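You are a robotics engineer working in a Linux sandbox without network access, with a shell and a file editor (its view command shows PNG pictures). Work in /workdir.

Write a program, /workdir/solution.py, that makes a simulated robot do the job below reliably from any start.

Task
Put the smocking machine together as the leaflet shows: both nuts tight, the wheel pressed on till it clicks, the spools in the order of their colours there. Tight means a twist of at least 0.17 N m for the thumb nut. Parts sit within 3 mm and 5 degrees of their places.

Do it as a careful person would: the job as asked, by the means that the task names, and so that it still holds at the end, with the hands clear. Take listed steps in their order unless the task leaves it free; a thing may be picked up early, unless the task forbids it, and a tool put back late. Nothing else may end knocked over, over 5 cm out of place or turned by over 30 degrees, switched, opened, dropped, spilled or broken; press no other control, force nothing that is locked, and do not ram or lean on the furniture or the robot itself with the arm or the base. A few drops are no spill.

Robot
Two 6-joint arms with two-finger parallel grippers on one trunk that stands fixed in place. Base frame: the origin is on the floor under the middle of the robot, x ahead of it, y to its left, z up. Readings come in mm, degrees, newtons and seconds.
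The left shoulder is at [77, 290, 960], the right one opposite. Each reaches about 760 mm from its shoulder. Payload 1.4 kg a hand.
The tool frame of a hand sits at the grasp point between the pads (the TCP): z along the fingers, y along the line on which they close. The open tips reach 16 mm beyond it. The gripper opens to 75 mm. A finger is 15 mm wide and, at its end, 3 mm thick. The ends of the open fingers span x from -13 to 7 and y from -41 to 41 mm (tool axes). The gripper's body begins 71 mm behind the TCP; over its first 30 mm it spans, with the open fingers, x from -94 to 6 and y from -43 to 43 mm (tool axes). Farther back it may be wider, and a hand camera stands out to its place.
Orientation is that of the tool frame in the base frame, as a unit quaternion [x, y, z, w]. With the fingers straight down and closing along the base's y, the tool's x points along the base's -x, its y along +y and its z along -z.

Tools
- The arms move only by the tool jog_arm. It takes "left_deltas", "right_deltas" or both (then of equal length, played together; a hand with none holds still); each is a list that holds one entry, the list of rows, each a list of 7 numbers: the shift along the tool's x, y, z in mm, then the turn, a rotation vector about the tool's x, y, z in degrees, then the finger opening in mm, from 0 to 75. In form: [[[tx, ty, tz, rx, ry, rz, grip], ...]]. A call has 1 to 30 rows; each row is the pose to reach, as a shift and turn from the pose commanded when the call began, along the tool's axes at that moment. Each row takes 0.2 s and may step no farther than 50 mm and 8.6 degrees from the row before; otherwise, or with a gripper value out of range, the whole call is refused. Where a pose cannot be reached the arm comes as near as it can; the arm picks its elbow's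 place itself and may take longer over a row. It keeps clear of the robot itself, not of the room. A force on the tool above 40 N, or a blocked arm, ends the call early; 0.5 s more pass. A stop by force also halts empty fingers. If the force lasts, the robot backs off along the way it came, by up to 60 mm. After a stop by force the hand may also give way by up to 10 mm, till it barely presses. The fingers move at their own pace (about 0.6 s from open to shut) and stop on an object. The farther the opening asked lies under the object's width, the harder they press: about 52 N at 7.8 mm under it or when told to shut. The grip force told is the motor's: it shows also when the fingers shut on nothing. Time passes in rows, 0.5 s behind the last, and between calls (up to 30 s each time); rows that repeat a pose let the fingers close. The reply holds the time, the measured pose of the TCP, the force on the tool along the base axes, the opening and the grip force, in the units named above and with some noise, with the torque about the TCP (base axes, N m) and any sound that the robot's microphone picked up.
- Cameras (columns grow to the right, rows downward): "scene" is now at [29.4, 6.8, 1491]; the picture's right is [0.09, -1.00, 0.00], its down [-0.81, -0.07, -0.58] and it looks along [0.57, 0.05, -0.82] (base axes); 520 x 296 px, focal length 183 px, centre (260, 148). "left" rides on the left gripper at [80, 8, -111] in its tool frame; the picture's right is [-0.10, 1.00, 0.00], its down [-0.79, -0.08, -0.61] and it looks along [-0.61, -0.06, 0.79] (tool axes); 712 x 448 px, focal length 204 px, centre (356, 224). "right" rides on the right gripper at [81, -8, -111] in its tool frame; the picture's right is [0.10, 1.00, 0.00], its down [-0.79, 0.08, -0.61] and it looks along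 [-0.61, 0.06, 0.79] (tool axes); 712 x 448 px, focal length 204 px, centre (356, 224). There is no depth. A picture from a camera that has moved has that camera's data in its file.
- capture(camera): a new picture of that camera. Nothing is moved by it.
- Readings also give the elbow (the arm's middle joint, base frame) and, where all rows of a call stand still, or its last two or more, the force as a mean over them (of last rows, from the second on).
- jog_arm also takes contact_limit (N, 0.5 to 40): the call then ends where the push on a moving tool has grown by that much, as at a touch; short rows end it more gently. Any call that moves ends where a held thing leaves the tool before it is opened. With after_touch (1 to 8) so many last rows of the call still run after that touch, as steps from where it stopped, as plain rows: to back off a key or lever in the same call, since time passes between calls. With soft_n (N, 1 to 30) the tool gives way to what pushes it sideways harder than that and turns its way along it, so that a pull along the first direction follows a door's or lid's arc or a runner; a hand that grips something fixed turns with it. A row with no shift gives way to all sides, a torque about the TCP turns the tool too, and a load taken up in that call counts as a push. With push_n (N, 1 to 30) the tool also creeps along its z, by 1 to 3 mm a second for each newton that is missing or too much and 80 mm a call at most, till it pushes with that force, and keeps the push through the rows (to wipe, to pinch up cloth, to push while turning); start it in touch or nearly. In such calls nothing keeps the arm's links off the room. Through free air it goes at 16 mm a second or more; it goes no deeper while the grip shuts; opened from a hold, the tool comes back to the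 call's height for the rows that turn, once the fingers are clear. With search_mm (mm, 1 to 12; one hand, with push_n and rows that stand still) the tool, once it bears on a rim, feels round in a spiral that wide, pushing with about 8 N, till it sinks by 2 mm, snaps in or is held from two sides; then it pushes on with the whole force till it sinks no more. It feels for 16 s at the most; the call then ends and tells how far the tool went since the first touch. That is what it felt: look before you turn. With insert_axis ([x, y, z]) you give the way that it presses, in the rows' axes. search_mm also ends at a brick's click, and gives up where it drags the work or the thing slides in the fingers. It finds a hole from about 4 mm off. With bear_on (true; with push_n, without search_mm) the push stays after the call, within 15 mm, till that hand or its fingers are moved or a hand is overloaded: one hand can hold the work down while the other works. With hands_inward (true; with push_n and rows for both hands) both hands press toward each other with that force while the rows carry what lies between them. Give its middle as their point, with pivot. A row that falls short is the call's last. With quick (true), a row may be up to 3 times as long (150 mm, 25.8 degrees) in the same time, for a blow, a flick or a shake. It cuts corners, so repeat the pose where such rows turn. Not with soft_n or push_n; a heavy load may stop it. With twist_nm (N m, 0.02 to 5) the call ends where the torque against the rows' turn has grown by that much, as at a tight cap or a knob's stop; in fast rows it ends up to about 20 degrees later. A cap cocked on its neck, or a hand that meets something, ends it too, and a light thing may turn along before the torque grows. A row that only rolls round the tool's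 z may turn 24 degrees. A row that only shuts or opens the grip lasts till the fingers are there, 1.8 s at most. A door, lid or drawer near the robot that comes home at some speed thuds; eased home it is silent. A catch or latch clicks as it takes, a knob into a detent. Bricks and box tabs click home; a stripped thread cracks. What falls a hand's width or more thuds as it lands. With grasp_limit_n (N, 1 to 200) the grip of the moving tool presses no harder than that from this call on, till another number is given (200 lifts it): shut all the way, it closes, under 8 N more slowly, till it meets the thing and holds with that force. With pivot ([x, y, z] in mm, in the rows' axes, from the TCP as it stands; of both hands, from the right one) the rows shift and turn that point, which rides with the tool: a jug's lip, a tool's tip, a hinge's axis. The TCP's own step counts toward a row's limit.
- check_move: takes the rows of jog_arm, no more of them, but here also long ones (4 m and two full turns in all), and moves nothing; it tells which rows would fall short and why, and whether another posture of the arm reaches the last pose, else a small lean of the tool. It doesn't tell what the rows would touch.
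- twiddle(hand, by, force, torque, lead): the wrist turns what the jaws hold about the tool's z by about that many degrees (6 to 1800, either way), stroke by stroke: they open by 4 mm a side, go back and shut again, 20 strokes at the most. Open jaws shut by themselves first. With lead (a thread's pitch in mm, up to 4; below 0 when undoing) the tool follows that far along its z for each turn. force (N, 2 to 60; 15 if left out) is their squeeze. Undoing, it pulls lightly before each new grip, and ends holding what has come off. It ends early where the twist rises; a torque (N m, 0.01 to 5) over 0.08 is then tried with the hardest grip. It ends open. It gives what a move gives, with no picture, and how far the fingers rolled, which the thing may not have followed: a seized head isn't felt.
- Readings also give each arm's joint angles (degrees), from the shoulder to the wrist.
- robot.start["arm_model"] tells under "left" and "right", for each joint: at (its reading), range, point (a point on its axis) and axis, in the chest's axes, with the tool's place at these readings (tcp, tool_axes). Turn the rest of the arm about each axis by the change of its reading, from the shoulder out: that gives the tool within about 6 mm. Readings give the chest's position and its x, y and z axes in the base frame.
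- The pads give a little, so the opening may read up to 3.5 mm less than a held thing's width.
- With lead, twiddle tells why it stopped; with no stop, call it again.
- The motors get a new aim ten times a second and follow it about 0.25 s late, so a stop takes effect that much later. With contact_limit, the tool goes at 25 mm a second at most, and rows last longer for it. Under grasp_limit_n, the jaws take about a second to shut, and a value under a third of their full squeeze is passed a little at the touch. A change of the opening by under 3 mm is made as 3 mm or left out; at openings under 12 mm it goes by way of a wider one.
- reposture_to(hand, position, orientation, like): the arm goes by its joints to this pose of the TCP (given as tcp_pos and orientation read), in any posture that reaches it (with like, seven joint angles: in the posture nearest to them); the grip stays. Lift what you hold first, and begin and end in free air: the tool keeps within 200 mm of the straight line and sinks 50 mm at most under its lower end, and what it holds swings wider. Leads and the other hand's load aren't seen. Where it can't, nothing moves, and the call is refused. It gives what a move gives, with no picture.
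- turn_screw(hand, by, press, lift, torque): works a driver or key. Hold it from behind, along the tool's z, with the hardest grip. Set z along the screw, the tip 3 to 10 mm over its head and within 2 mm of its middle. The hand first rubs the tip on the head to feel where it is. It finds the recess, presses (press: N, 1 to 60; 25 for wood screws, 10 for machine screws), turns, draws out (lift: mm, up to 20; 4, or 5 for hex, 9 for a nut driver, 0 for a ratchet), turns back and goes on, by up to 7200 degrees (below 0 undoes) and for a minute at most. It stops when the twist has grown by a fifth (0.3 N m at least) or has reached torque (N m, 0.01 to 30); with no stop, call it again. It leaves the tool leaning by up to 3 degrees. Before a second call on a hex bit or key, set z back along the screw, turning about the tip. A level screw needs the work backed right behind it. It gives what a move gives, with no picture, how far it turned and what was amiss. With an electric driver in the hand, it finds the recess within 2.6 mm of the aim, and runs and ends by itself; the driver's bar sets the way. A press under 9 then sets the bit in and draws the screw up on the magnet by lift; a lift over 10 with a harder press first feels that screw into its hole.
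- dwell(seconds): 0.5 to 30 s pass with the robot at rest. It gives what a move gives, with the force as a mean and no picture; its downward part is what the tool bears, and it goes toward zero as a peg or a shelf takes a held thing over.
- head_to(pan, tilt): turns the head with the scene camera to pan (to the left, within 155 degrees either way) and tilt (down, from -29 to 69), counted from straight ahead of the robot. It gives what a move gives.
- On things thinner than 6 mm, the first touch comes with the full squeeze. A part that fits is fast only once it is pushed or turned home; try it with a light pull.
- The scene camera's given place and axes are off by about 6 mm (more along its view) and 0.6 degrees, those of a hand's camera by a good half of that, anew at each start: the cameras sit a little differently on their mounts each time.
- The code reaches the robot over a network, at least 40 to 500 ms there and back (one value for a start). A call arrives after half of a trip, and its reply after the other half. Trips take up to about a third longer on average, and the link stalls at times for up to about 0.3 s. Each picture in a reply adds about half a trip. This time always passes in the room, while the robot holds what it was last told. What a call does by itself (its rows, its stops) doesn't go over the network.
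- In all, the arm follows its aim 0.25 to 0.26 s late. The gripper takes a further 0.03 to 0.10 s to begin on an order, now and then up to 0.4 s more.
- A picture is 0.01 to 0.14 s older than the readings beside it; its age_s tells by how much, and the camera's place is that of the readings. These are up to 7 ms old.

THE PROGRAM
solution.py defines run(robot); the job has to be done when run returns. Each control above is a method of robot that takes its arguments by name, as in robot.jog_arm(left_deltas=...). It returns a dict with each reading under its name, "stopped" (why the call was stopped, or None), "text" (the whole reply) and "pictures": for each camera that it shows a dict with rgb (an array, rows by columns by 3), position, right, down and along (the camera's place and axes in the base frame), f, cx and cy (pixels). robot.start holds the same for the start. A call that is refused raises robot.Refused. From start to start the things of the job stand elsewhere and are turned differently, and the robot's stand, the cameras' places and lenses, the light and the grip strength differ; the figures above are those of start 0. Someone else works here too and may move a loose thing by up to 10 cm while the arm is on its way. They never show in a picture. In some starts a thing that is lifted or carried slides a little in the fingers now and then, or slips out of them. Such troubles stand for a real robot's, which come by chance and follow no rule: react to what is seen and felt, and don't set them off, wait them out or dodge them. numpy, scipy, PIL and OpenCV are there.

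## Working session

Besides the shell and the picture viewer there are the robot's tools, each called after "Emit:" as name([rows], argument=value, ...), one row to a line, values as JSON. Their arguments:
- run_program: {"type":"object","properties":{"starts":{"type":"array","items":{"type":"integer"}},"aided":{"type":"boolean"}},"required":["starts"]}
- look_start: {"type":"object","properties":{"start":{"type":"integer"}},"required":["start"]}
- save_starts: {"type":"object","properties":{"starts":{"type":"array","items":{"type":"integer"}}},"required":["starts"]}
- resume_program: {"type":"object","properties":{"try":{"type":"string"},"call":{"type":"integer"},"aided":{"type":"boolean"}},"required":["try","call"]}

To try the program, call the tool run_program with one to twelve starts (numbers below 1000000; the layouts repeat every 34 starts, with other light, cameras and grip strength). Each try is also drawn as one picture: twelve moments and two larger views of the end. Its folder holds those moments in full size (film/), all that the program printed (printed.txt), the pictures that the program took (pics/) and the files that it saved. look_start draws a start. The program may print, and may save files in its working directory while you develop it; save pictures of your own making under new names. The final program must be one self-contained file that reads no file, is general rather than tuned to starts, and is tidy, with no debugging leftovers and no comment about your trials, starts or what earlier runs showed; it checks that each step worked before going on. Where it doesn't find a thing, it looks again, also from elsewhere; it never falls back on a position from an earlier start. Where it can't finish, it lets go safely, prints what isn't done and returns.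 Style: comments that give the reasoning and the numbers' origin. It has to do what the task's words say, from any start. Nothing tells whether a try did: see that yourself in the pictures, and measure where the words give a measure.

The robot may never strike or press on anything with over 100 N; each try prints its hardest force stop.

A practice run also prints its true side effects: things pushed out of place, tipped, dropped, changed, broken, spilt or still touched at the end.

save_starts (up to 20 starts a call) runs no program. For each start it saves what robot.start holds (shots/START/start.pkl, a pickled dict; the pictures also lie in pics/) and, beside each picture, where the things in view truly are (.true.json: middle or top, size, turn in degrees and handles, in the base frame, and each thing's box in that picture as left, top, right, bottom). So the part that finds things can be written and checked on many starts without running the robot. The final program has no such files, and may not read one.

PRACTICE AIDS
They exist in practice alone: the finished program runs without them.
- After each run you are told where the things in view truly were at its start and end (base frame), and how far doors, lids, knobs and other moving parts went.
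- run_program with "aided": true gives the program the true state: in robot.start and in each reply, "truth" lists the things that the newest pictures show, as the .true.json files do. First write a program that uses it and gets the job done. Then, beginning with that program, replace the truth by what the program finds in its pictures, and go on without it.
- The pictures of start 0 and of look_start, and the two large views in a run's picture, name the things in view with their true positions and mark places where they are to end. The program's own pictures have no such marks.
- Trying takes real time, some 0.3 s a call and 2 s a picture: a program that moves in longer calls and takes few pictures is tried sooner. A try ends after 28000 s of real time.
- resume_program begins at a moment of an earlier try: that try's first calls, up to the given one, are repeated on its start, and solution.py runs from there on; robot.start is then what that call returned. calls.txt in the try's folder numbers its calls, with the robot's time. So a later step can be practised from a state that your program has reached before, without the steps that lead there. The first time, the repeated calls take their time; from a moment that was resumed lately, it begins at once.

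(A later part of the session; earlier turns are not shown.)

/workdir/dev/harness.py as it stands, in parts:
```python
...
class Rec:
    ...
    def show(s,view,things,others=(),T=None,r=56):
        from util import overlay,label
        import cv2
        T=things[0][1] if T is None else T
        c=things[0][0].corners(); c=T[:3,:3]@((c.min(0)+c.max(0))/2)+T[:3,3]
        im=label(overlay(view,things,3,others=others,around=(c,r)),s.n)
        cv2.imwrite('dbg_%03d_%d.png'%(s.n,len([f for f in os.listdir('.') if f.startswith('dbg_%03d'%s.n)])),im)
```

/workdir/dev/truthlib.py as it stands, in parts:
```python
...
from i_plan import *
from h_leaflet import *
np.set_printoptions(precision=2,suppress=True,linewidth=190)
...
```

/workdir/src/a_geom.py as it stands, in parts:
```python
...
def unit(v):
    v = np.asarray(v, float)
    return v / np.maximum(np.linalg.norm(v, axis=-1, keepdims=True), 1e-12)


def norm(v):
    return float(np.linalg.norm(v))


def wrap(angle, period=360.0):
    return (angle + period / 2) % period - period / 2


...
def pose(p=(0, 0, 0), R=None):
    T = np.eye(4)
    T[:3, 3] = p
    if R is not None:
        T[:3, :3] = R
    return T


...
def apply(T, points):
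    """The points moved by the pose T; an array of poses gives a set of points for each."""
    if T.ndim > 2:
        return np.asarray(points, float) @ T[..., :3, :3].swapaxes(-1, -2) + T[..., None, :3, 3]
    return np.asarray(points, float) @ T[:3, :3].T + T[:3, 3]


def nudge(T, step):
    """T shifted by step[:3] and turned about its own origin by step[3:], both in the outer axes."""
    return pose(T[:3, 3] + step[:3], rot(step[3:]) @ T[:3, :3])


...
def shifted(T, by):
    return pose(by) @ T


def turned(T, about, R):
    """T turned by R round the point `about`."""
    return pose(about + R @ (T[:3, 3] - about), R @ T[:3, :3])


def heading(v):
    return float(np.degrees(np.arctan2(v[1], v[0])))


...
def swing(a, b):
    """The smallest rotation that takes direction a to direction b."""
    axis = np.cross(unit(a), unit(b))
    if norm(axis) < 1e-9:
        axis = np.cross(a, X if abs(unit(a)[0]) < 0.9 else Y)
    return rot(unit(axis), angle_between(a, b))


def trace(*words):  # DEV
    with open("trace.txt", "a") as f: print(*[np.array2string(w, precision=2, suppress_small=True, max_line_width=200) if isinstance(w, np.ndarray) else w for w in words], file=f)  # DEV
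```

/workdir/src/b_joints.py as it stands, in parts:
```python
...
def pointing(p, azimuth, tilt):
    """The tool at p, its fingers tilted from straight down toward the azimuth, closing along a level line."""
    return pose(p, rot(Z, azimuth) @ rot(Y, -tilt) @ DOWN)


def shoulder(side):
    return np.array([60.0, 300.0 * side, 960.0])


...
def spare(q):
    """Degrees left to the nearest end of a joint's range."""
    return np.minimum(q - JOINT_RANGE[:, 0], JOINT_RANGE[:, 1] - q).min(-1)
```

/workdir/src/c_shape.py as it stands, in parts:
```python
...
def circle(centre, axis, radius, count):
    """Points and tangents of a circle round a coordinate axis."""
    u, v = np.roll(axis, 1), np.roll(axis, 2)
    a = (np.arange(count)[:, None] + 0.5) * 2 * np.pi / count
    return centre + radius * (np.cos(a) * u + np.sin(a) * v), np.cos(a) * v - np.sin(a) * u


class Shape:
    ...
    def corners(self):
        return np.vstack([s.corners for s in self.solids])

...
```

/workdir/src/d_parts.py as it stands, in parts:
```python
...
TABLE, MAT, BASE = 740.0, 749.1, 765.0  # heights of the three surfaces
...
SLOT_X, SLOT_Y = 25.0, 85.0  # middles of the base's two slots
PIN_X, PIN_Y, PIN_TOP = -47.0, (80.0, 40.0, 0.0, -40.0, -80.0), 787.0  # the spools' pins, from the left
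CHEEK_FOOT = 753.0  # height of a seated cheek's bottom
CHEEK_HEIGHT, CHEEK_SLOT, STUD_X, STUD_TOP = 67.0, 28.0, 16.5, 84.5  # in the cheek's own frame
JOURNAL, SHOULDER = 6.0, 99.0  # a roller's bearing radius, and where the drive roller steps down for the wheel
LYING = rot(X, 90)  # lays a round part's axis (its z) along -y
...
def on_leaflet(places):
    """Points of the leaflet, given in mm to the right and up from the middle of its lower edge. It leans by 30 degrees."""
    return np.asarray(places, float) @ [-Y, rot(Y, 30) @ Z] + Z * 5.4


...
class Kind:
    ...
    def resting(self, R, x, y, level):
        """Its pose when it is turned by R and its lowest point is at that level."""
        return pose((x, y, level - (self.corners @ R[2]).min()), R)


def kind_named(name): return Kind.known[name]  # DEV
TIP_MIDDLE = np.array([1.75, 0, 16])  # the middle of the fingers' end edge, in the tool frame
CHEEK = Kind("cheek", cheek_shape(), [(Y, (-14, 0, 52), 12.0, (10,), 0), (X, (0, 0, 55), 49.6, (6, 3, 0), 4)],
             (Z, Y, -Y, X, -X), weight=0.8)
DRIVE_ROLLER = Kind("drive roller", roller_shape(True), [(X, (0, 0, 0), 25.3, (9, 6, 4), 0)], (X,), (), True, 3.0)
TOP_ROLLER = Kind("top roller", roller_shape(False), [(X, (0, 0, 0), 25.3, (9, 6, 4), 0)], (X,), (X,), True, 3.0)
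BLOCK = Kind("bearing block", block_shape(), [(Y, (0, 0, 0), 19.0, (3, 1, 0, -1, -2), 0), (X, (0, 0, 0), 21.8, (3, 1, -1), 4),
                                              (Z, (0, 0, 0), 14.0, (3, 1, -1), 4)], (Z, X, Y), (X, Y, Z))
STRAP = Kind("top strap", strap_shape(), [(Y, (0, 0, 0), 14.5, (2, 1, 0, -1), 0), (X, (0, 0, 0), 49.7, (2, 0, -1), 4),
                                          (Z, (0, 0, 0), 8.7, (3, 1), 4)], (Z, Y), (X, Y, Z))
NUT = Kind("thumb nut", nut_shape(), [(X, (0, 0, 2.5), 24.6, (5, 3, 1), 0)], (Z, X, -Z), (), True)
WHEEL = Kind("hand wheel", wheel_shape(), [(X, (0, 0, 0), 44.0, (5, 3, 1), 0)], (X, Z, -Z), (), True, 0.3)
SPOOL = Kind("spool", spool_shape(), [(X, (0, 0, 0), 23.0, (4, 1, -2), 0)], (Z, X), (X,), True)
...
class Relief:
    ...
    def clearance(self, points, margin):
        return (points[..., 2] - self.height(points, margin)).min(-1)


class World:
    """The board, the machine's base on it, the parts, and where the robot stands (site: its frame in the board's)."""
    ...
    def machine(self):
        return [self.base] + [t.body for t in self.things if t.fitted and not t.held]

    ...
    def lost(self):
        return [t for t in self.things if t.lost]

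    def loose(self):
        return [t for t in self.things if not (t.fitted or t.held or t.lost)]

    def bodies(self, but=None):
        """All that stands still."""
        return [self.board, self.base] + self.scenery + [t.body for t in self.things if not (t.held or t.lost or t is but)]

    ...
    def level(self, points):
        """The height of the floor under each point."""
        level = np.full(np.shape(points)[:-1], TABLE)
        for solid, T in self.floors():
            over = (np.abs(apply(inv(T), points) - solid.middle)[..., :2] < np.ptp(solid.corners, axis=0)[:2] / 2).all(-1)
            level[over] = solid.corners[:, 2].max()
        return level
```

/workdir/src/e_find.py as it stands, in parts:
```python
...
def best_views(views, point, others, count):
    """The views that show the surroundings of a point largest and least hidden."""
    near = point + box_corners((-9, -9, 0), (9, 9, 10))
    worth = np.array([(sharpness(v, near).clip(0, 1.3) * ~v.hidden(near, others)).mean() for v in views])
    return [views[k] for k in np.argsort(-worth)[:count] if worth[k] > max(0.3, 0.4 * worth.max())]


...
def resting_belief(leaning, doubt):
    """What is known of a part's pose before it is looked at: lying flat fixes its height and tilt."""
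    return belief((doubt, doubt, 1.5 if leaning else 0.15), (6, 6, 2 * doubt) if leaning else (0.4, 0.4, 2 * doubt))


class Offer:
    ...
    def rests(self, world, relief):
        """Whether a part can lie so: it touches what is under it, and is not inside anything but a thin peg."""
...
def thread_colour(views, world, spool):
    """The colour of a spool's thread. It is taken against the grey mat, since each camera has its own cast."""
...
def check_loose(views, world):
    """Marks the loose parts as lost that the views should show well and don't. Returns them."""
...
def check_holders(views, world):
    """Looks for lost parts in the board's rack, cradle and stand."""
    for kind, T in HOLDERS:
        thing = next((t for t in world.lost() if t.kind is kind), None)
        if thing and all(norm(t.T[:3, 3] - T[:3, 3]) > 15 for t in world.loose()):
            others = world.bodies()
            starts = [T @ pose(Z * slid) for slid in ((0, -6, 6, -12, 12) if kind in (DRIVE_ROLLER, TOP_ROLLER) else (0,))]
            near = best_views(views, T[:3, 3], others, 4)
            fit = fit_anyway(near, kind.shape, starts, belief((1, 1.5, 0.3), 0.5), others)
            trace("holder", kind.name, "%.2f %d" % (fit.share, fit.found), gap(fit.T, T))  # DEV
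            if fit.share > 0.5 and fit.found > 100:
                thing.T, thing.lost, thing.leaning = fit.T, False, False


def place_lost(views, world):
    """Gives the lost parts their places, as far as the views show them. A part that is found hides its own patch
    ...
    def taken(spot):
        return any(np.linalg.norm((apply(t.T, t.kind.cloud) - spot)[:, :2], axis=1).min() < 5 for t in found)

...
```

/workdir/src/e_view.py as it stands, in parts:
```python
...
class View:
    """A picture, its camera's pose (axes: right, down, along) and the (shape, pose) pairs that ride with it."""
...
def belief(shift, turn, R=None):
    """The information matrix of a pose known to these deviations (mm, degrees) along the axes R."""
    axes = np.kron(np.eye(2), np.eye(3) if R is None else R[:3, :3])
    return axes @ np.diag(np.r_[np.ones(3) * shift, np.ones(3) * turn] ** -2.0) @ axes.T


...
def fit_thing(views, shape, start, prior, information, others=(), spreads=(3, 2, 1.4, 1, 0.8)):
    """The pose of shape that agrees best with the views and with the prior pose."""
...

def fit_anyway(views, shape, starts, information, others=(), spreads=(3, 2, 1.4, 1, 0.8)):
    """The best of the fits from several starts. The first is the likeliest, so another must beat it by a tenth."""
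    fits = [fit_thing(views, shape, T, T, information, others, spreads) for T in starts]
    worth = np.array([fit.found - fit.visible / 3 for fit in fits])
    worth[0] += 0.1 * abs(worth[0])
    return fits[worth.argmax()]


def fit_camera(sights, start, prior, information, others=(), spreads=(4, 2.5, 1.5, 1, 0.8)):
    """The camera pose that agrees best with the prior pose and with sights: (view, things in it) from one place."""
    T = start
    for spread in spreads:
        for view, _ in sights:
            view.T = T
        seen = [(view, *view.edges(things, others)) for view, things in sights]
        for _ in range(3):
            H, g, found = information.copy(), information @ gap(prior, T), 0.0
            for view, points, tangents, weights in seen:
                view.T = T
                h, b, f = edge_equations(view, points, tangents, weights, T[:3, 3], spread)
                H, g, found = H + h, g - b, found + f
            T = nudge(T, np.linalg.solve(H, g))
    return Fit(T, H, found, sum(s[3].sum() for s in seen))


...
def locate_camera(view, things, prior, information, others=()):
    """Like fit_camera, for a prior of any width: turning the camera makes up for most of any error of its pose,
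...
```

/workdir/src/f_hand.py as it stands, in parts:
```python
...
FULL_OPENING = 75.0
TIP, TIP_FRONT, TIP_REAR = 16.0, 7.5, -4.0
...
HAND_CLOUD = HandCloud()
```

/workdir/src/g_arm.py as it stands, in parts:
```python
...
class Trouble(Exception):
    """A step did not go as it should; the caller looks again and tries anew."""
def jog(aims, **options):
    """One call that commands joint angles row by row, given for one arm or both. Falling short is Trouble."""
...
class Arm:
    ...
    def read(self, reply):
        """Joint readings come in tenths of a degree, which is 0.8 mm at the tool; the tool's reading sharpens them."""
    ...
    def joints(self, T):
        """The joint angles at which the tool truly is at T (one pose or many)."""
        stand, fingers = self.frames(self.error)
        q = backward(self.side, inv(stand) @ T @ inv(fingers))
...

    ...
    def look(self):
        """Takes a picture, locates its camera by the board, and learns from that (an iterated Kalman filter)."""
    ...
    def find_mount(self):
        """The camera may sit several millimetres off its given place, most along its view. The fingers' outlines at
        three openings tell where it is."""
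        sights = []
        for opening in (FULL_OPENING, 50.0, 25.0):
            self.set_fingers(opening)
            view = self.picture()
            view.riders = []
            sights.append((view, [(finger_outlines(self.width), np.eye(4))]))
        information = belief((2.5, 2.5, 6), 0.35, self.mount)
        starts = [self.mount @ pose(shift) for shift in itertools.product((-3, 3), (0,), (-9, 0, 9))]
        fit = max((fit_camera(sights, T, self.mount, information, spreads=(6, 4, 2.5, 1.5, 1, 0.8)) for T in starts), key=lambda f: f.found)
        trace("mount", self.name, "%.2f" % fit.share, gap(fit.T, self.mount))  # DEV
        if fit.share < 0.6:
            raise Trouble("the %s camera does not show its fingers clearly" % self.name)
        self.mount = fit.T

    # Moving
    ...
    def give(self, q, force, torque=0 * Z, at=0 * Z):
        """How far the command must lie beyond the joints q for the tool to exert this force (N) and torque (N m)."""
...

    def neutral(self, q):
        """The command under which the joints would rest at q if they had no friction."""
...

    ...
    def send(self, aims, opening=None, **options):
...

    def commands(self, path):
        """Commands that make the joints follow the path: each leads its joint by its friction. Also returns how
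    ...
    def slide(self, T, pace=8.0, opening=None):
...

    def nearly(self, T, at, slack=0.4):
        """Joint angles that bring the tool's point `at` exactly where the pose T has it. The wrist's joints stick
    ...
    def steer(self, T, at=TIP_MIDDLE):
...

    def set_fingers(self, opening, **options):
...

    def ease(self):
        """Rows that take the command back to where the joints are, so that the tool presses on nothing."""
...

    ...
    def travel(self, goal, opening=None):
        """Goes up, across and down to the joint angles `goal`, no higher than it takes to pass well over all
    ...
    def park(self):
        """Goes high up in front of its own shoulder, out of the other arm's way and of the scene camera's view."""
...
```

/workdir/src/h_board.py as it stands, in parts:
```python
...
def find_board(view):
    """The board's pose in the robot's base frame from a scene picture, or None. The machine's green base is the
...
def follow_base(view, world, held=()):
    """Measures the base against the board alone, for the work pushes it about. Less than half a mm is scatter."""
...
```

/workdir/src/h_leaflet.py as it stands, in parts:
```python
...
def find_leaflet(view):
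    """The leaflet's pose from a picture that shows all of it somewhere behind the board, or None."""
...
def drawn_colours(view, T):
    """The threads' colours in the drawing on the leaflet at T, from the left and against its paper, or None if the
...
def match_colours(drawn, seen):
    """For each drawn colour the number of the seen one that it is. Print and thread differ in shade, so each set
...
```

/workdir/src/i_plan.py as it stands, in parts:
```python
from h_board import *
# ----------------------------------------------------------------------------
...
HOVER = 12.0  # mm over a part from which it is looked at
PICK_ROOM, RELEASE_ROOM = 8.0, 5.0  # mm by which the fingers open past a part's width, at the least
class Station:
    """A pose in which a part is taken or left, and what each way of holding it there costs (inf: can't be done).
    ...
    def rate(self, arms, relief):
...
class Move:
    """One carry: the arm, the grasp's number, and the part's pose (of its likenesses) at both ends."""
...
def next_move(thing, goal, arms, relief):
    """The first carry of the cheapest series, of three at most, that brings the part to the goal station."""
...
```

```bash
cd /workdir && python - <<'EOF'
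def sub(f,a,b,n=1):
    s=open(f).read(); assert s.count(a)>=1,(f,a); assert n!=1 or s.count(a)==1,(f,a,s.count(a)); open(f,'w').write(s.replace(a,b))
f='src/e_view.py'
s=open(f).read(); i=s.index('def fit_anyway'); j=s.index('def fit_camera')
open(f,'w').write(s[:i]+'''def best_fit(fits):
    """The best of several fits of one thing. The first is the likeliest, so another must beat it by a tenth."""
    worth = np.array([fit.found - fit.visible / 3 for fit in fits])
    worth[0] += 0.1 * abs(worth[0])
    return fits[worth.argmax()]


'''+s[j:])
sub('src/e_find.py','''fit = fit_anyway(near, kind.shape, starts, belief((1, 1.5, 0.3), 0.5), others)''','''fit = best_fit([fit_thing(near, kind.shape, start, start, belief((1, 1.5, 0.3), 0.5), others) for start in starts])''')
sub('src/d_parts.py','''        return pose((x, y, level - (self.corners @ R[2]).min()), R)
''','''        return pose((x, y, level - (self.corners @ R[2]).min()), R)

    def upright(self, T):
        """Whether at the pose T it lies the usual way up."""
        return ((T @ self.alike)[:, 2, :3] @ self.rests[0][2]).max() > 0.99
''')
f='src/i_plan.py'
sub(f,'from h_board import','from h_leaflet import')
open(f,'a').write('''

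def move_aside(thing, start, arms, relief):
    """The cheapest carry from the start station to any free spot, if it can be the usual way up."""
    moves = [Move(arms, start, stop) for stop in stops(thing, relief, arms)]
    for move in sorted(moves, key=lambda m: m.cost - 4 * thing.kind.upright(m.end.T))[:10]:
        move = Move(arms, start, move.end.check(relief))
        if np.isfinite(move.cost):
            return move
    raise Trouble("there is no way to put the %s aside" % thing.kind.name)
''')
f='src/g_arm.py'
sub(f,'''        if fit.share < 0.6:
            raise Trouble("the %s camera does not show its fingers clearly" % self.name)
        self.mount = fit.T
''','''        self.set_fingers(FULL_OPENING)
        if fit.share > 0.6:
            self.mount = fit.T
        return fit.share > 0.6
''')
sub(f,'three openings tell where it is."""','three openings tell where it is. False if they are not clear."""')
EOF
cat > src/j_carry.py <<'EOF'
from i_plan import *
# ----------------------------------------------------------------------------
# Taking, holding and leaving a part
# ----------------------------------------------------------------------------


def sight(arm, thing, doubt=3.0):
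    """Looks at a part that lies still, and corrects its place. Returns the view."""
    view, others = arm.look(), arm.world.bodies(but=thing)
    spreads = (5, 3.5, 2.5, 1.5, 1, 0.8) if doubt > 1.5 else (2, 1.4, 1, 0.8)
    fit = fit_thing([view], thing.kind.shape, thing.T, thing.T, resting_belief(thing.leaning or thing.fitted, doubt), others, spreads)
    trace("sight", thing.kind.name, "%.2f %d" % (fit.share, fit.found), gap(fit.T, thing.T), arm.robot.true(thing.kind, fit.T))  # DEV
    arm.robot.show(view, [(thing.kind.shape, fit.T)], others)  # DEV
    if not view.located or fit.share < 0.45:
        thing.lost = not thing.fitted
        raise Trouble("the %s is not where it was" % thing.kind.name)
    thing.T = fit.T
    return view


def between_pads(grasp, planned):
    """The pose in the tool frame that shut pads give to a part at `grasp`: they centre it and turn it flat to
    them. `planned` is the tool's pose in the part's frame, which tells the faces that they meet."""
    middle = apply(grasp @ planned, TIP_MIDDLE)
    grasp = turned(grasp, middle, swing(grasp[:3, :3] @ planned[:3, 1], Y))
    return shifted(grasp, -Y * middle[1])


def pads(tool):
    """What the pads tell of the pose of a part between them, as an information matrix."""
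    return belief((1e3, 0.1, 1e3), (0.15, 1e3, 0.15), tool)


def past(tool, thing, more):
    """The tool drawn up, square to the line on which the fingers close, until their tips are `more` over the part."""
    above = apply(thing.T, thing.kind.corners)[:, 2].max() - apply(tool, TIP_MIDDLE)[2]
    return shifted(tool, unit(Z - tool[:3, 1] * tool[2, 1]) * (above + more))


def take(arm, thing, move):
    """Goes to the part, looks at it from just above, grips it, and notes how it lies in the hand."""
    kind, world, relief = thing.kind, arm.world, arm.world.relief(but=thing)
    planned, width = kind.grasps[move.grasp], kind.widths[move.grasp]
    thing.T = move.taken
    opening = next((width + room for room in (20, 16, 12) if width + room <= FULL_OPENING
                    and HAND_CLOUD.clearance(relief, thing.T @ planned, width + room + 3) >= 0), width + PICK_ROOM)
    arm.travel(arm.joints(past(thing.T @ planned, thing, HOVER)).clip(*JOINT_RANGE.T), opening)
    view = sight(arm, thing)
    if norm(thing.T[:3, 3] - move.taken[:3, 3]) > 5 or check_loose([view], world):
        raise Trouble("things have moved about the %s" % kind.name)
    arm.slide(past(thing.T @ planned, thing, 4))
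    sight(arm, thing, 1.0)
    tool = thing.T @ planned
    arm.slide(shifted(tool, Z * 2.5), 5.0)
    for _ in range(3):
        arm.steer(tool)
        trace("  at part", gap(arm.tool(), tool))  # DEV
        if norm(gap(arm.tool(), tool)[:3]) < 1.0:
            break
    arm.set_fingers(0.0, grasp_limit_n=200)
    trace("  width", arm.width, width, arm.force)  # DEV
    if not -4.5 < arm.width - width < 1.5:  # the pads give by up to 3.5 mm
        arm.set_fingers(opening)
        thing.lost = not thing.fitted
        raise Trouble("the fingers did not get hold of the %s" % kind.name)
    arm.thing, arm.hold, arm.held_width, thing.held = thing, move.grasp, arm.width, True
    arm.grasp = between_pads(inv(arm.tool()) @ thing.T, planned)
    # The part still stands on its support, which fixes its distance from the camera better than its size does.
    view = arm.look()
    tool = view.T @ inv(arm.mount)
    prior = tool @ between_pads(inv(tool) @ thing.T, planned)
    information = (belief(1.5, 3) if thing.leaning else belief((1.5, 1.5, 0.2), 1.0)) + pads(tool)
    fit = fit_thing([view], kind.shape, prior, prior, information, world.bodies(), (2, 1.4, 1, 0.8))
    trace("  held", "%.2f %d" % (fit.share, fit.found), gap(fit.T, prior), gap(fit.T, thing.T), arm.robot.true(kind, fit.T))  # DEV
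    arm.robot.show(view, [(kind.shape, fit.T)], [world.board])  # DEV
    arm.grasp, arm.load = inv(tool) @ fit.T, kind.weight


def lift(arm):
    """Draws the held part straight up until it is clear of what it stood in."""
    cloud = apply(arm.tool() @ arm.grasp, arm.thing.kind.cloud)
    arm.slide(shifted(arm.tool(), Z * (6 - min(arm.world.relief().clearance(cloud, 3), 0))), 4.0)


def check_hold(arm, base=False):
    """Looks at the board, at the base if asked, and at the held part, which may have slid or turned between the
    pads. Returns the part's pose as seen."""
    kind, view = arm.thing.kind, arm.look()
    tool = view.T @ inv(arm.mount)
    prior, others = tool @ arm.grasp, arm.world.bodies()
    if base and view.located:
        follow_base(view, arm.world, [(kind.shape, prior)])
    fits = [fit_thing([view], kind.shape, prior, prior, belief(0.6, 1.5) + pads(tool), others)]
    for x, z, turn in ((0, 0, 0), (4, 0, 0), (-4, 0, 0), (0, 5, 0), (0, 0, 10), (0, 0, -10)):
        start = tool @ turned(shifted(arm.grasp, (x, 0, z)), TIP_MIDDLE - 5 * Z, rot(Y, turn))
        fits.append(fit_thing([view], kind.shape, start, start, belief(2.5, 6) + pads(tool), others, (4, 2.5, 1.5, 1, 0.8)))
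    fit = best_fit(fits)
    trace("  hold", fits.index(fit), "%.2f %d" % (fit.share, fit.found), gap(inv(tool) @ fit.T, arm.grasp), arm.width, arm.force, arm.robot.true(kind, fit.T))  # DEV
    arm.robot.show(view, [(kind.shape, fit.T)] + arm.world.machine(), [], fit.T)  # DEV
    if fit.share < 0.4 or abs(arm.width - arm.held_width) > 3:
        raise Trouble("the %s does not sit in the fingers as it should" % kind.name)
    arm.grasp = inv(tool) @ fit.T
    return fit.T


def push(arm, T, foot, force, radius=0.0, way=-Z):
    """Brings the held part to the pose T and bears on along `way` with `force`. Meanwhile the hand circles by `radius`
    and turns a little to and fro, so that the part's point `foot` finds its way."""
    tool = T @ inv(arm.grasp)
    at = apply(arm.grasp, foot)
    goal = arm.nearly(tool, at)
    count = 2 + int(norm(gap(tool, arm.tool())[:3]) / 4)
    aims = arm.commands(np.linspace(arm.q, goal, count + 1)[1:])[0]
    press = arm.give(goal, way * force, at=at)
    aims.append(aims[-1] + press / 2)
    slopes, centre = arm.slopes(goal, at), arm.neutral(goal) + press
    for k in range(1, 14) if radius else []:
        step = radius * np.r_[rot(way, 60 * k) @ np.roll(way, 1), way * np.sin(k * np.pi / 2) / 4]
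        aims.append(centre + np.linalg.solve(slopes, step * min(k / 4, 1, (14 - k) / 4)))
    arm.send(aims + [centre] * 2)


def release(arm):
    """Takes the strain off the held part, lets go of it and draws the fingers up past it."""
    thing, tool, relief = arm.thing, arm.tool(), arm.world.relief()
    opening = next((arm.width + room for room in (16, 12, 9) if arm.width + room <= FULL_OPENING
                    and HAND_CLOUD.clearance(relief, tool, arm.width + room + 2) >= 0), arm.width + RELEASE_ROOM + 1)
    arm.load = 0.0
    arm.send(arm.ease())
    if not thing.fitted:
        thing.T = arm.tool() @ arm.grasp
    thing.held, thing.leaning, arm.thing = False, False, None
    arm.set_fingers(min(opening, FULL_OPENING))
    arm.slide(past(tool, thing, 10), 5.0)


def put_down(arm, T):
    """Sets the held part on the mat at the pose T, and sees where it has come to rest."""
    thing = arm.thing
    arm.travel(arm.joints(shifted(T, Z * 10) @ inv(arm.grasp)).clip(*JOINT_RANGE.T))
    try:
        check_hold(arm)
    except Trouble:
        if arm.width < 3:  # if it is only held askew, it has to be put down all the more
            raise
    push(arm, T, 0 * Z, 2.0)
    release(arm)
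    thing.T = thing.kind.resting(T[:3, :3], *thing.T[:2, 3], MAT)
    sight(arm, thing)
EOF
cat > src/k_seat.py <<'EOF'
from j_carry import *
# ----------------------------------------------------------------------------
# Fitting a part into its place
# ----------------------------------------------------------------------------


class Place:
    """Where a part belongs, in the frame of the machine's base.
    way: the direction in which it goes in; rims: how far short of its pose it has to find its way into or onto something;
    depth: how far past a rim it surely has; foot: the point of it that does so first, from the pose's origin;
    stir: the radius in which it feels for the way; short: how far short it stops until it is screwed or pressed home."""

    def __init__(self, name, kind, T, rims, foot, stir, way=-Z, depth=2.0, short=0.0):
        self.name, self.kind, self.T, self.rims, self.foot, self.stir = name, kind, T, rims, T[:3, 3] + foot, stir
        self.way, self.depth, self.short = way, depth, short
        self.thing, self.done, self.failures = None, False, 0

    def station(self, world):
        # The wheel goes on sideways, where no hand has a stiff line; it is pushed by allowing for the wrist's give.
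        care = 1.0 if self.kind is WHEEL else 4.0
        return Station(self.kind, world.base[1] @ self.T, -self.way * (self.rims[0] + 12), RELEASE_ROOM, care)


def places():
    """The leaflet's steps in their order. The heights follow from the parts' sizes: the drive roller lies on the
    bottom of the cheeks' slots, the blocks on its journals, the top roller on them, the straps on the cheeks."""
    axle, top = CHEEK_FOOT + CHEEK_SLOT + JOURNAL, CHEEK_FOOT + CHEEK_HEIGHT

    def pair(kind, x, z, *rest, **more):
        return [Place("%s %s" % (name, kind.name), kind, pose((x, side * SLOT_Y, z)), *rest, **more)
                for name, side in (("right", -1), ("left", 1))]

    return [*pair(CHEEK, SLOT_X, CHEEK_FOOT, (12,), 0 * Z, 3),
            Place(DRIVE_ROLLER.name, DRIVE_ROLLER, pose((SLOT_X, 0, axle), LYING), (35,), 0 * Z, 0),
            *pair(BLOCK, SLOT_X, axle + 13, (27,), -7 * Z, 3),
            Place(TOP_ROLLER.name, TOP_ROLLER, pose((SLOT_X, 0, axle + 26), LYING), (9,), 0 * Z, 0),
            *pair(STRAP, SLOT_X, top + 4.3, (17.5, 7.7), (STUD_X, 0, -4.3), 3),
            *pair(NUT, SLOT_X + STUD_X, top + 15.5, (8.7,), -6.7 * Z, 2.5, short=6.6),
            Place(WHEEL.name, WHEEL, pose((SLOT_X, -110.2, axle), LYING), (10,), 7 * Y, 2.5, way=Y, depth=4.5, short=2.0),
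            *[Place("spool %d from the left" % (k + 1), SPOOL, pose((PIN_X, y, BASE + 15)), (PIN_TOP - BASE,), -15 * Z, 2.5, depth=3.0)
              for k, y in enumerate(PIN_Y)]]


def seat(arm, place, T):
    """Brings the held part into its place. T is that likeness of the place's pose which suits the grasp."""
    way, foot, across = place.way, apply(inv(T), place.foot), np.roll(place.way, 1)

    def target(short, offset=0 * Z):
        return shifted(arm.world.base[1] @ T, offset - way * short)

    def over(short, offset=0 * Z):
        return target(short, offset) @ inv(arm.grasp)

    def shortfall():
        return (apply(target(0), foot) - apply(check_hold(arm), foot)) @ way

    arm.travel(arm.joints(over(place.rims[0] + 12)).clip(*JOINT_RANGE.T))
    check_hold(arm, base=True)
    if spare(arm.joints(over(0))) < -1 or HAND_CLOUD.clearance(arm.world.relief(), over(place.short), arm.width) < -2.5:
        raise Trouble("the %s has slid too far in the fingers" % place.kind.name)
    offsets = [0 * Z, 0 * Z] + [1.2 * rot(way, angle) @ across for angle in (0, 180, 90, 270)]
    for rim in place.rims:
        for offset in offsets:
            arm.slide(over(rim + 3, offset), 4.0)
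            check_hold(arm)
            for _ in range(3):
                arm.steer(over(rim + 2.5, offset), apply(arm.grasp, foot))
                miss = apply(arm.tool() @ arm.grasp, foot) - apply(target(rim, offset), foot)
                trace("  over", miss, gap(arm.tool() @ arm.grasp, target(0))[3:])  # DEV
                if norm(np.cross(miss, way)) < 0.7:
                    break
            push(arm, target(rim - place.depth, offset), foot, 3.0, place.stir, way)
            left = shortfall()
            trace("  rim", rim, offset, "%.1f" % left, arm.force)  # DEV
            if left < rim - place.depth + 0.8:
                break
        else:
            raise Trouble("the %s does not go in" % place.name)
    stalls = 0
    while stalls < 3:  # 12 mm at a time, so that a jam meets no more than some 25 N
        before, goal = left, max(left - 12, place.short)
        push(arm, target(goal), foot, 3.0, max(place.stir, 1.5) if stalls else 0, way)
        left = shortfall()
        trace("  seat", "%.1f" % left, arm.force)  # DEV
        if left < place.short + 1.5:
            return
        stalls += left > before - 3
    raise Trouble("the %s jams" % place.name)


def sits(views, world, thing):
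    """Whether the views show a fitted part in its place, within the task's 3 mm and 5 degrees less the error of
    seeing; None if they show too little of it."""
    others = world.bodies(but=thing)
    views = best_views(views, apply(thing.T, thing.kind.corners.mean(0) + 0 * Z), [], 3)
    starts = [shifted(thing.T, Z * height) for height in (0, 4, 8)]
    fit = best_fit([fit_thing(views, thing.kind.shape, T, T, belief((1.5, 1.5, 1), 2), others) for T in starts])
    miss = gap(fit.T, thing.T)
    trace("sits", thing.kind.name, "%.2f %d" % (fit.share, fit.visible), miss, thing.T[:3, 3])  # DEV
    return fit.share > 0.45 and norm(miss[:3]) < 2.5 and norm(miss[3:]) < 4.5 if fit.visible > 50 else None


def unfit(views, world, place):
    """Notes that a part is not in its place after all, and finds it if it only hangs askew there."""
    thing, place.thing, place.done = place.thing, None, False
    others = world.bodies(but=thing)
    tilts = np.array([0 * X, X, -X, Y, -Y]) * 12
    starts = [nudge(thing.T, np.r_[-place.way * short, tilt]) for short in (0, 5, 10, 16, 23) for tilt in tilts]
    fit = best_fit([fit_thing(views, thing.kind.shape, T, T, belief(3, 8), others, (4, 2.5, 1.5, 1, 0.8)) for T in starts])
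    trace("unfit", thing.kind.name, "%.2f %d" % (fit.share, fit.visible), gap(fit.T, thing.T))  # DEV
    thing.T, thing.fitted, thing.leaning, thing.lost = fit.T, False, True, fit.share < 0.55
EOF
cat > src/l_nut.py <<'EOF'
from k_seat import *
# ----------------------------------------------------------------------------
# Screwing a nut down. The robot's own twiddle turns about the tool's z as it is read, which is degrees off and
# can't be stood upright at far places; so the strokes are made here, about the stud's true axis
# ----------------------------------------------------------------------------

PITCH = 1.0  # mm a turn, as the nut is seen to sink
STROKE, NUT_OPENING = 140, 36.0  # degrees that one call's rows can turn, and 6 mm of room on each side of the nut
TIGHT = 0.25  # N m: half as much again as the task's 0.17, for the torque is only reckoned from the motors


class Strokes:
    """An arm, the fingers' tilt, their tips' height over the nut's middle, and the azimuths (clockwise) of a stroke."""

    def __init__(self, arm, tilt, rise, centres, relief):
        self.arm, self.tilt, self.rise, self.cost = arm, tilt, rise, np.inf
        azimuths = np.arange(180, -181, -5)
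        tools = np.array([self.tools(centre, azimuths) for centre in centres])
        q = arm.joints(np.concatenate([tools, shifted(tools[:1], Z * 20)]))
        left = spare(q).min(0)
        for opening in (24, NUT_OPENING + 2):
            left[left > 4] *= HAND_CLOUD.clearance(relief, tools[-1, left > 4], opening) >= 0
        for first, count in itertools.product(range(len(azimuths)), range(7, STROKE // 5 + 2)):
            some = slice(first, first + count)
            if len(left[some]) == count and left[some].min() > 4:
                strain = (max(22 - left[some].min(), 0) / 15) ** 2 + (max(70 - q[0, some, 2].min(), 0) / 30) ** 2
                cost = 3 * STROKE / (5 * count - 5) + ((tilt - 15) / 25) ** 2 + rise / 2 + strain
                if cost < self.cost:
                    self.cost, self.start, self.end = cost, azimuths[first], azimuths[some][-1]

    def tools(self, centre, azimuths):
        return np.array([pointing(centre + Z * self.rise, azimuth, self.tilt) @ pose(-TIP_MIDDLE) for azimuth in azimuths])

    def turn(self, centre, start, end, opening, **options):
        """One call: the fingers shut or open, then the hand swings round the stud, easing in and out."""
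        count = int(abs(end - start) / 5.4) + 2
        t = np.arange(1, count + 1) / count
        aims = self.arm.commands(self.arm.joints(self.tools(centre, start + (end - start) * t * t * (3 - 2 * t))))[0]
        self.arm.send([self.arm.aim] + aims + aims[-1:] * 2, opening, **options)

    def make(self, centre, **options):
        """Turns the nut by one stroke, bearing on it with 2 N, and comes back open. Returns the twist that was
        reached, which is the limit's where that ended the stroke."""
        arm = self.arm
        arm.load = -2.0
        try:
            self.turn(centre, self.start, self.end, 0.0, **options)
            twist = arm.moment[2]
        except Trouble as stop:
            trace("  stop", stop, arm.moment)  # DEV
            if not ("twist_nm" in options and any(word in str(stop) for word in ("twist", "torque"))):
                raise
            twist = options["twist_nm"]
        finally:
            arm.load = 0.0
        width, azimuth = arm.width, wrap(heading(arm.tool()[:3, 1]) - 90 - self.end + 90) + self.end - 90
        trace("  stroke", options, "%.2f %.2f" % (twist, arm.moment[2]), width, "%.0f" % azimuth, arm.force)  # DEV
        if "twist_nm" in options:
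            arm.send(arm.ease())
        self.turn(centre, azimuth, self.start, NUT_OPENING)
        if not 20 < width < 26.5:
            raise Trouble("the fingers did not get hold of the nut on its stud")
        return twist


def plan_strokes(arms, place):
    world = arms[0].world
    centres, relief = [place.thing.T[:3, 3], apply(world.base[1], place.T[:3, 3])], world.relief(but=place.thing)
    best = min((Strokes(arm, tilt, rise, centres, relief) for arm in arms for tilt in range(5, 61, 5) for rise in (-1.0, 0.5)),
               key=lambda strokes: strokes.cost)
    if not np.isfinite(best.cost):
        raise Trouble("no hand has room to turn the %s" % place.name)
    trace("strokes", best.arm.name, best.tilt, best.rise, best.start, best.end, best.cost)  # DEV
    return best


def tighten(strokes, place):
    """Runs the nut down under a light grip, which slips once it is seated, then turns it with a firm grip until
    the twist has twice reached the limit."""
    arm, nut, world = strokes.arm, place.thing, strokes.arm.world
    lead = PITCH * (strokes.start - strokes.end) / 360

    def measure(expected):
        """The nut's height over its seat, and its middle, as seen."""
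        view, home = arm.look(), world.base[1] @ place.T
        start = shifted(home, Z * expected)
        fit = fit_thing([view], NUT.shape, start, start, belief(1, 1), world.bodies(but=nut))
        trace("nut", "%.2f" % fit.share, fit.T[:3, 3] - home[:3, 3], arm.robot.true(NUT, fit.T, True))  # DEV
        if fit.share < 0.4:
            raise Trouble("the %s is not seen on its stud" % place.name)
        nut.T = shifted(home, Z * max(fit.T[2, 3] - home[2, 3], 0))
        return nut.T[2, 3] - home[2, 3], np.r_[(fit.T[:2, 3] + home[:2, 3]) / 2, nut.T[2, 3]]

    def start(centre):
        return strokes.tools(centre, [strokes.start])[0]

    arm.travel(arm.joints(shifted(start(nut.T[:3, 3]), Z * 18)), NUT_OPENING)
    follow_base(arm.look(), world)
    arm.slide(start(nut.T[:3, 3]))
    heights, grip, firm, stops = [nut.T[2, 3] - place.T[2, 3] + lead], 15, 0, 0
    while stops < 2:
        height, centre = measure(max(heights[-1] - lead, 0))
        heights.append(height)
        if norm(gap(arm.tool(), start(centre))[:3]) > 1.5:
            arm.steer(start(centre))
        if len(heights) * lead > 20 or firm > 8 + 2 / lead:
            raise Trouble("the %s does not come tight" % place.name)
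        if min(heights[-2:]) > 1.0 and not firm:  # heights are seen to about half a mm
            if len(heights) * lead > 2.5 + heights[0] - height:  # it lags: the light grip slips on a stiff thread
                grip = 25
            strokes.make(centre, grasp_limit_n=grip)
        else:
            firm += 1
            tight = strokes.make(centre, grasp_limit_n=40 if firm < 3 + 1.5 / lead else 60, twist_nm=TIGHT) >= TIGHT
            stops = stops + 1 if tight else 0
    height = measure(0)[0]
    arm.slide(shifted(arm.tool(), Z * 20))
    if height > 1.5:
        raise Trouble("the %s binds above its seat" % place.name)
    nut.T = world.base[1] @ place.T
EOF
cat > src/m_wheel.py <<'EOF'
from l_nut import *
# ----------------------------------------------------------------------------
# Pressing the wheel home. That takes up to 25 N, which would shove the machine across the mat, so the other hand
# bears against the far bearing block, in line with the push
# ----------------------------------------------------------------------------

FINGER_CORNER = np.array([TIP_FRONT, 0, TIP])
BLOCK_FACE = np.array([SLOT_X, SLOT_Y + 9.9, CHEEK_FOOT + 47])


def backing_pose(arm):
    """The tool's pose with a corner of its shut fingers on the left block's outer face."""
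    face, relief, best = apply(arm.world.base[1], BLOCK_FACE), arm.world.relief(), (np.inf, None)
    for azimuth, lean in itertools.product(range(30, 101, 5), range(20, 61, 5)):
        tool = pointing(face, azimuth, -lean) @ pose(-FINGER_CORNER)
        left = spare(arm.joints(np.array([tool, shifted(tool, 20 * Y), shifted(tool, 20 * Y + 40 * Z)]))).min()
        cost = ((azimuth - 90) / 25) ** 2 + ((lean - 40) / 20) ** 2 + (max(20 - left, 0) / 10) ** 2
        if left > 6 and cost < best[0] and HAND_CLOUD.clearance(relief, shifted(tool, 7 * Y), 0) >= 0:
            best = cost, tool
            backing_pose.note = azimuth, lean, left  # DEV
    if best[1] is None:
        raise Trouble("the %s hand has no room behind the machine's left cheek" % arm.name)
    trace("backing", backing_pose.note)  # DEV
    return best[1]


def clicked(arm):
    return any(sound in arm.heard for sound in ("snap", "click"))


def press_wheel(arm, other):
    """Both hands push toward each other, 4 N harder each time, until the wheel is heard to click."""
    backing = backing_pose(other)
    other.travel(other.joints(shifted(backing, 20 * Y)), 0.0)
    other.look()
    other.slide(shifted(backing, 9 * Y))
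    other.look()
    other.steer(shifted(backing, 6 * Y), FINGER_CORNER)
    hub, held = arm.grasp[:3, 3], arm.q.copy()
    try:
        for force in range(3, 44, 4):
            drift = (apply(other.tool(), FINGER_CORNER) - apply(backing, FINGER_CORNER)) * [1, 0, 1]
            behind = other.nearly(shifted(backing, -0.7 * drift), FINGER_CORNER)
            aims = {arm: arm.neutral(held) + arm.give(held, Y * force, at=hub),
                    other: other.neutral(behind) + other.give(behind, -Y * force, at=FINGER_CORNER)}
            jog({a: list(np.linspace(a.aim, aim, 6)[1:]) + [aim] * 2 for a, aim in aims.items()})
            trace("  press", force, arm.force, other.force, gap(other.tool(), backing), gap(arm.tool(), arm.tool(held)), arm.heard.strip())  # DEV
            if clicked(arm) or norm(arm.force) > 34:  # the robot stops at 40 N
                break
    finally:
        rest = {a: a.neutral(a.q) for a in (arm, other)}
        jog({a: list(np.linspace(a.aim, aim, 8)[1:]) + [aim] for a, aim in rest.items()})
        other.slide(shifted(other.tool(), 20 * Y))
    if not clicked(arm):
        raise Trouble("the wheel has not clicked")


def centre_roller(arm, place):
    """The push has slid the drive roller to the end of its play; the wheel, now fast on it, draws it back."""
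    for _ in range(4):
        T = check_hold(arm, base=True)
        miss = apply(inv(arm.world.base[1]), T[:3, 3])[1] - place.T[1, 3]
        trace("  wheel off", miss)  # DEV
        if abs(miss) < 0.8:
            break
        push(arm, shifted(T, -Y * miss), 0 * Z, 1.5, way=-Y * np.sign(miss))
EOF
cat > src/n_search.py <<'EOF'
from m_wheel import *
# ----------------------------------------------------------------------------
# Looking about
# ----------------------------------------------------------------------------

GAZE = rot(Y, -15) @ Z  # in the tool frame: the camera's line that passes well in front of the open fingertips
VIEW_HEIGHT = 872.0  # of the TCP: the fingertips then pass 20 mm over the tallest part, found or not
# Spots to look at, for the left and the right hand: first round the board, then along the table's far parts.
SURVEY = ([(-150, 60), (20, 60), (20, 250), (20, 440), (-150, 440), (-150, 250)], [(-150, -130), (-150, -330), (30, -330), (20, -130)])
OUTSKIRTS = ([(-70, 150), (-200, 160), (-190, 540), (-60, 350), (90, 540), (150, 330), (140, 110)],
             [(-70, -40), (-200, -30), (-70, -240), (-180, -490), (50, -490), (150, -300), (140, -90)])


def viewpoint(arm, spot, relief, height=VIEW_HEIGHT, tilts=(-15, -5, 5, 15, 30)):
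    """The cost and the joint angles of the easiest posture at that height from which the camera faces the spot."""
    best = np.inf, None
    for azimuth, tilt in itertools.product(range(-90, 91, 15), tilts):
        R = pointing(0 * Z, azimuth, tilt)[:3, :3]
        ray, offset = R @ GAZE, R @ arm.mount[:3, 3]
        tool = pose(spot + ray * (height + offset[2] - spot[2]) / ray[2] - offset, R)
        q = arm.joints(tool)
        cost = ((tilt - tilts[1]) / 20) ** 2 + (q[5] / 50) ** 2 + (max(25 - spare(q), 0) / 10) ** 2
        if spare(q) > 3 and cost < best[0] and HAND_CLOUD.clearance(relief, tool, FULL_OPENING, wider=12) > 4:
            best = cost, q
    return best


def use(arm, arms):
    """Gets the other arm out of this one's way."""
    for other in arms:
        if other is not arm:
            other.park()
    return arm


def visit(arm, arms, spots, **options):
    """Views of those spots that the arm can face."""
    views, relief = [], arm.world.relief()
    for spot in spots:
        q = viewpoint(arm, spot, relief, **options)[1]
        if q is not None:
            use(arm, arms).travel(q, FULL_OPENING)
            views.append(arm.look())
    return [view for view in views if view.located]


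def nearer(arms, spot, **options):
    relief = arms[0].world.relief()
    return min(arms, key=lambda arm: viewpoint(arm, spot, relief, **options)[0] + norm(apply(arm.site, shoulder(arm.side)) - spot) / 100)


def look_round(arms, spot):
    """Three views of what lies within some 150 mm of a spot."""
    spot = np.r_[spot[:2], MAT]
    return visit(nearer(arms, spot), arms, spot + circle(0 * Z, Z, 65, 3)[0])


def survey(arms, spots):
    return [view for arm, mine in zip(arms, spots) for view in visit(arm, arms, [np.r_[spot, MAT] for spot in mine])]


def search(arms, views=()):
    """Looks for the lost parts: round where they were, then all over the board, then beyond it."""
    world, views = arms[0].world, list(views)
    for spots in (None, SURVEY, OUTSKIRTS):
        if spots and world.lost():
            views += survey(arms, spots)
        for thing in [] if spots else world.lost():
            views += [] if thing.T is None else look_round(arms, thing.T[:3, 3])
        check_loose(views, world)
        place_lost(views, world)
    return views


def calibrate(arm):
    """Finds the camera's mount and, from a first view of the board, the arm's errors."""
    for x, y, azimuth in ((-110, 170, -25), (-80, 120, -40), (-130, 240, 0)):
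        arm.travel(arm.joints(pointing((x, y * arm.side, 880), azimuth * arm.side, 5)).clip(*JOINT_RANGE.T))
        if arm.find_mount() and arm.look().located:
            return
    raise Trouble("the %s hand's camera does not make out its fingers and the board" % arm.name)


def find_world(robot):
    """The board and the leaflet, from the scene camera."""
    for pan, tilt in ((0, 52), (-15, 46), (15, 46), (0, 62), (0, 38)):
        robot.head_to(pan=pan, tilt=tilt)
        view = View(robot.capture(camera="scene")["pictures"]["scene"])
        board = find_board(view)
        if board is not None:
            world = World(inv(board))
            view.T = locate_camera(view, world.bodies(), world.site @ view.told, belief(15, 1.0)).T
            leaflet = find_leaflet(view)
            if leaflet is not None:
                world.scenery = [(LEAFLET, leaflet)]
                return world
    raise Trouble("the board and the leaflet are not in sight")


def read_leaflet(arms, views):
    """The spools' colours as the leaflet has them, from a close view of its drawing."""
    world = arms[0].world
    for height, aside in ((900, 0), (925, 0), (900, 40), (900, -40), (880, 0)):
        T = world.scenery[0][1]
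        spot, options = apply(T, on_leaflet([DRAWN_THREADS[2] + (aside, 0)]))[0], dict(height=height, tilts=(30, 40, 50))
        for view in visit(nearer(arms, spot, **options), arms, [spot], **options):
            others = world.machine() + [thing.body for thing in world.loose()]
            T = fit_thing(views + [view], LEAFLET, T, T, belief((10, 10, 2), (0.5, 0.5, 3)), others, (6, 4, 3, 2, 1.4, 1, 0.8)).T
            world.scenery = [(LEAFLET, T)]
            colours = drawn_colours(view, T)
            if colours is not None:
                return colours
    raise Trouble("the leaflet's drawing can't be read")
EOF
cat > src/o_job.py <<'EOF'
from n_search import *
# ----------------------------------------------------------------------------
# The job
# ----------------------------------------------------------------------------

ATTEMPTS = 8  # for each place


class Job:
    def __init__(self, robot):
        self.robot, self.arms, self.places = robot, [Arm(robot, "left"), Arm(robot, "right")], places()
        self.world = self.drawn = None

    def prepare(self):
        """Finds the board, the leaflet and all parts. Those that lie oddly get a closer look."""
        for arm in self.arms:
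            arm.park()
        world = self.world = find_world(self.robot)
        views = []
        for arm in self.arms:
            arm.site, arm.world = world.site, world
        for arm, spots in zip(self.arms, SURVEY):
            calibrate(use(arm, self.arms))
            views += visit(arm, self.arms, [np.r_[spot, MAT] for spot in spots])
        place_lost(views, world)
        self.drawn = read_leaflet(self.arms, views)
        for thing in world.loose():
            thing.lost = thing.leaning or not thing.kind.upright(thing.T)
        if world.lost():
            search(self.arms, views)

    def spool_order(self):
        """The spools as they belong on the pins, from the left."""
        spools = [thing for thing in self.world.things if thing.kind is SPOOL]
        for spool in spools:
            spool.lost |= spool.colour is None
        if any(spool.colour is None for spool in spools):
            raise Trouble("a spool is missing")
        return [spools[k] for k in match_colours(self.drawn, [spool.colour for spool in spools])]

    def part_for(self, place):
        things = [thing for thing in self.world.loose() if thing.kind is place.kind]
        if place.kind is SPOOL:
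            right = self.spool_order()[PIN_Y.index(place.T[1, 3])]
            things = [thing for thing in things if thing is right] or ([] if right.lost else things)
        if not things:
            raise Trouble("the part for the %s is missing" % place.name)
        return min(things, key=lambda thing: norm(thing.T[:3, 3] - place.T[:3, 3]))

    def pick_up(self, thing, move):
        trace("=====", thing.kind.name, thing.T[:3, 3], move.arm.name, "%.1f" % move.cost, "to", move.left[:3, 3], "call", self.robot.n)  # DEV
        take(use(move.arm, self.arms), thing, move)
        lift(move.arm)
        check_hold(move.arm)

    def clear_away(self, things):
        """Carries the first of these parts that a hand can get at to a free spot."""
        for thing in things:
            relief = self.world.relief(but=thing)
            start = Station(thing.kind, thing.T).rate(self.arms, relief).check(relief)
            if np.isfinite(start.costs).any():
                move = move_aside(thing, start, self.arms, self.world.relief())
                self.pick_up(thing, move)
                put_down(move.arm, move.left)
                return

    def nearest(self, points, but=None):
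        """The loose parts within a hand's width of these points, the nearest first."""
        distance = {t: min(norm((t.T[:3, 3] - p)[:2]) for p in points) for t in self.world.loose() if t is not but}
        return sorted((t for t in distance if distance[t] < 90), key=distance.get)

    def bring(self, place):
        """Brings the right part into the place, by way of stops on the mat if need be. Returns the arm that holds it."""
        world, thing = self.world, self.part_for(place)
        self.clear_away([t for t in world.loose() if t is not thing and world.level(t.T[None, :3, 3])[0] == BASE])
        for _ in range(4):
            goal = place.station(world)
            try:
                move = next_move(thing, goal, self.arms, world.relief(but=thing))
            except Trouble:
                self.clear_away(self.nearest([thing.T[:3, 3], goal.T[:3, 3]], but=thing))
                raise
            likeness = inv(world.base[1]) @ move.left
            self.pick_up(thing, move)
            if move.end is goal:
                move.arm.heard = ""
                seat(move.arm, place, likeness)
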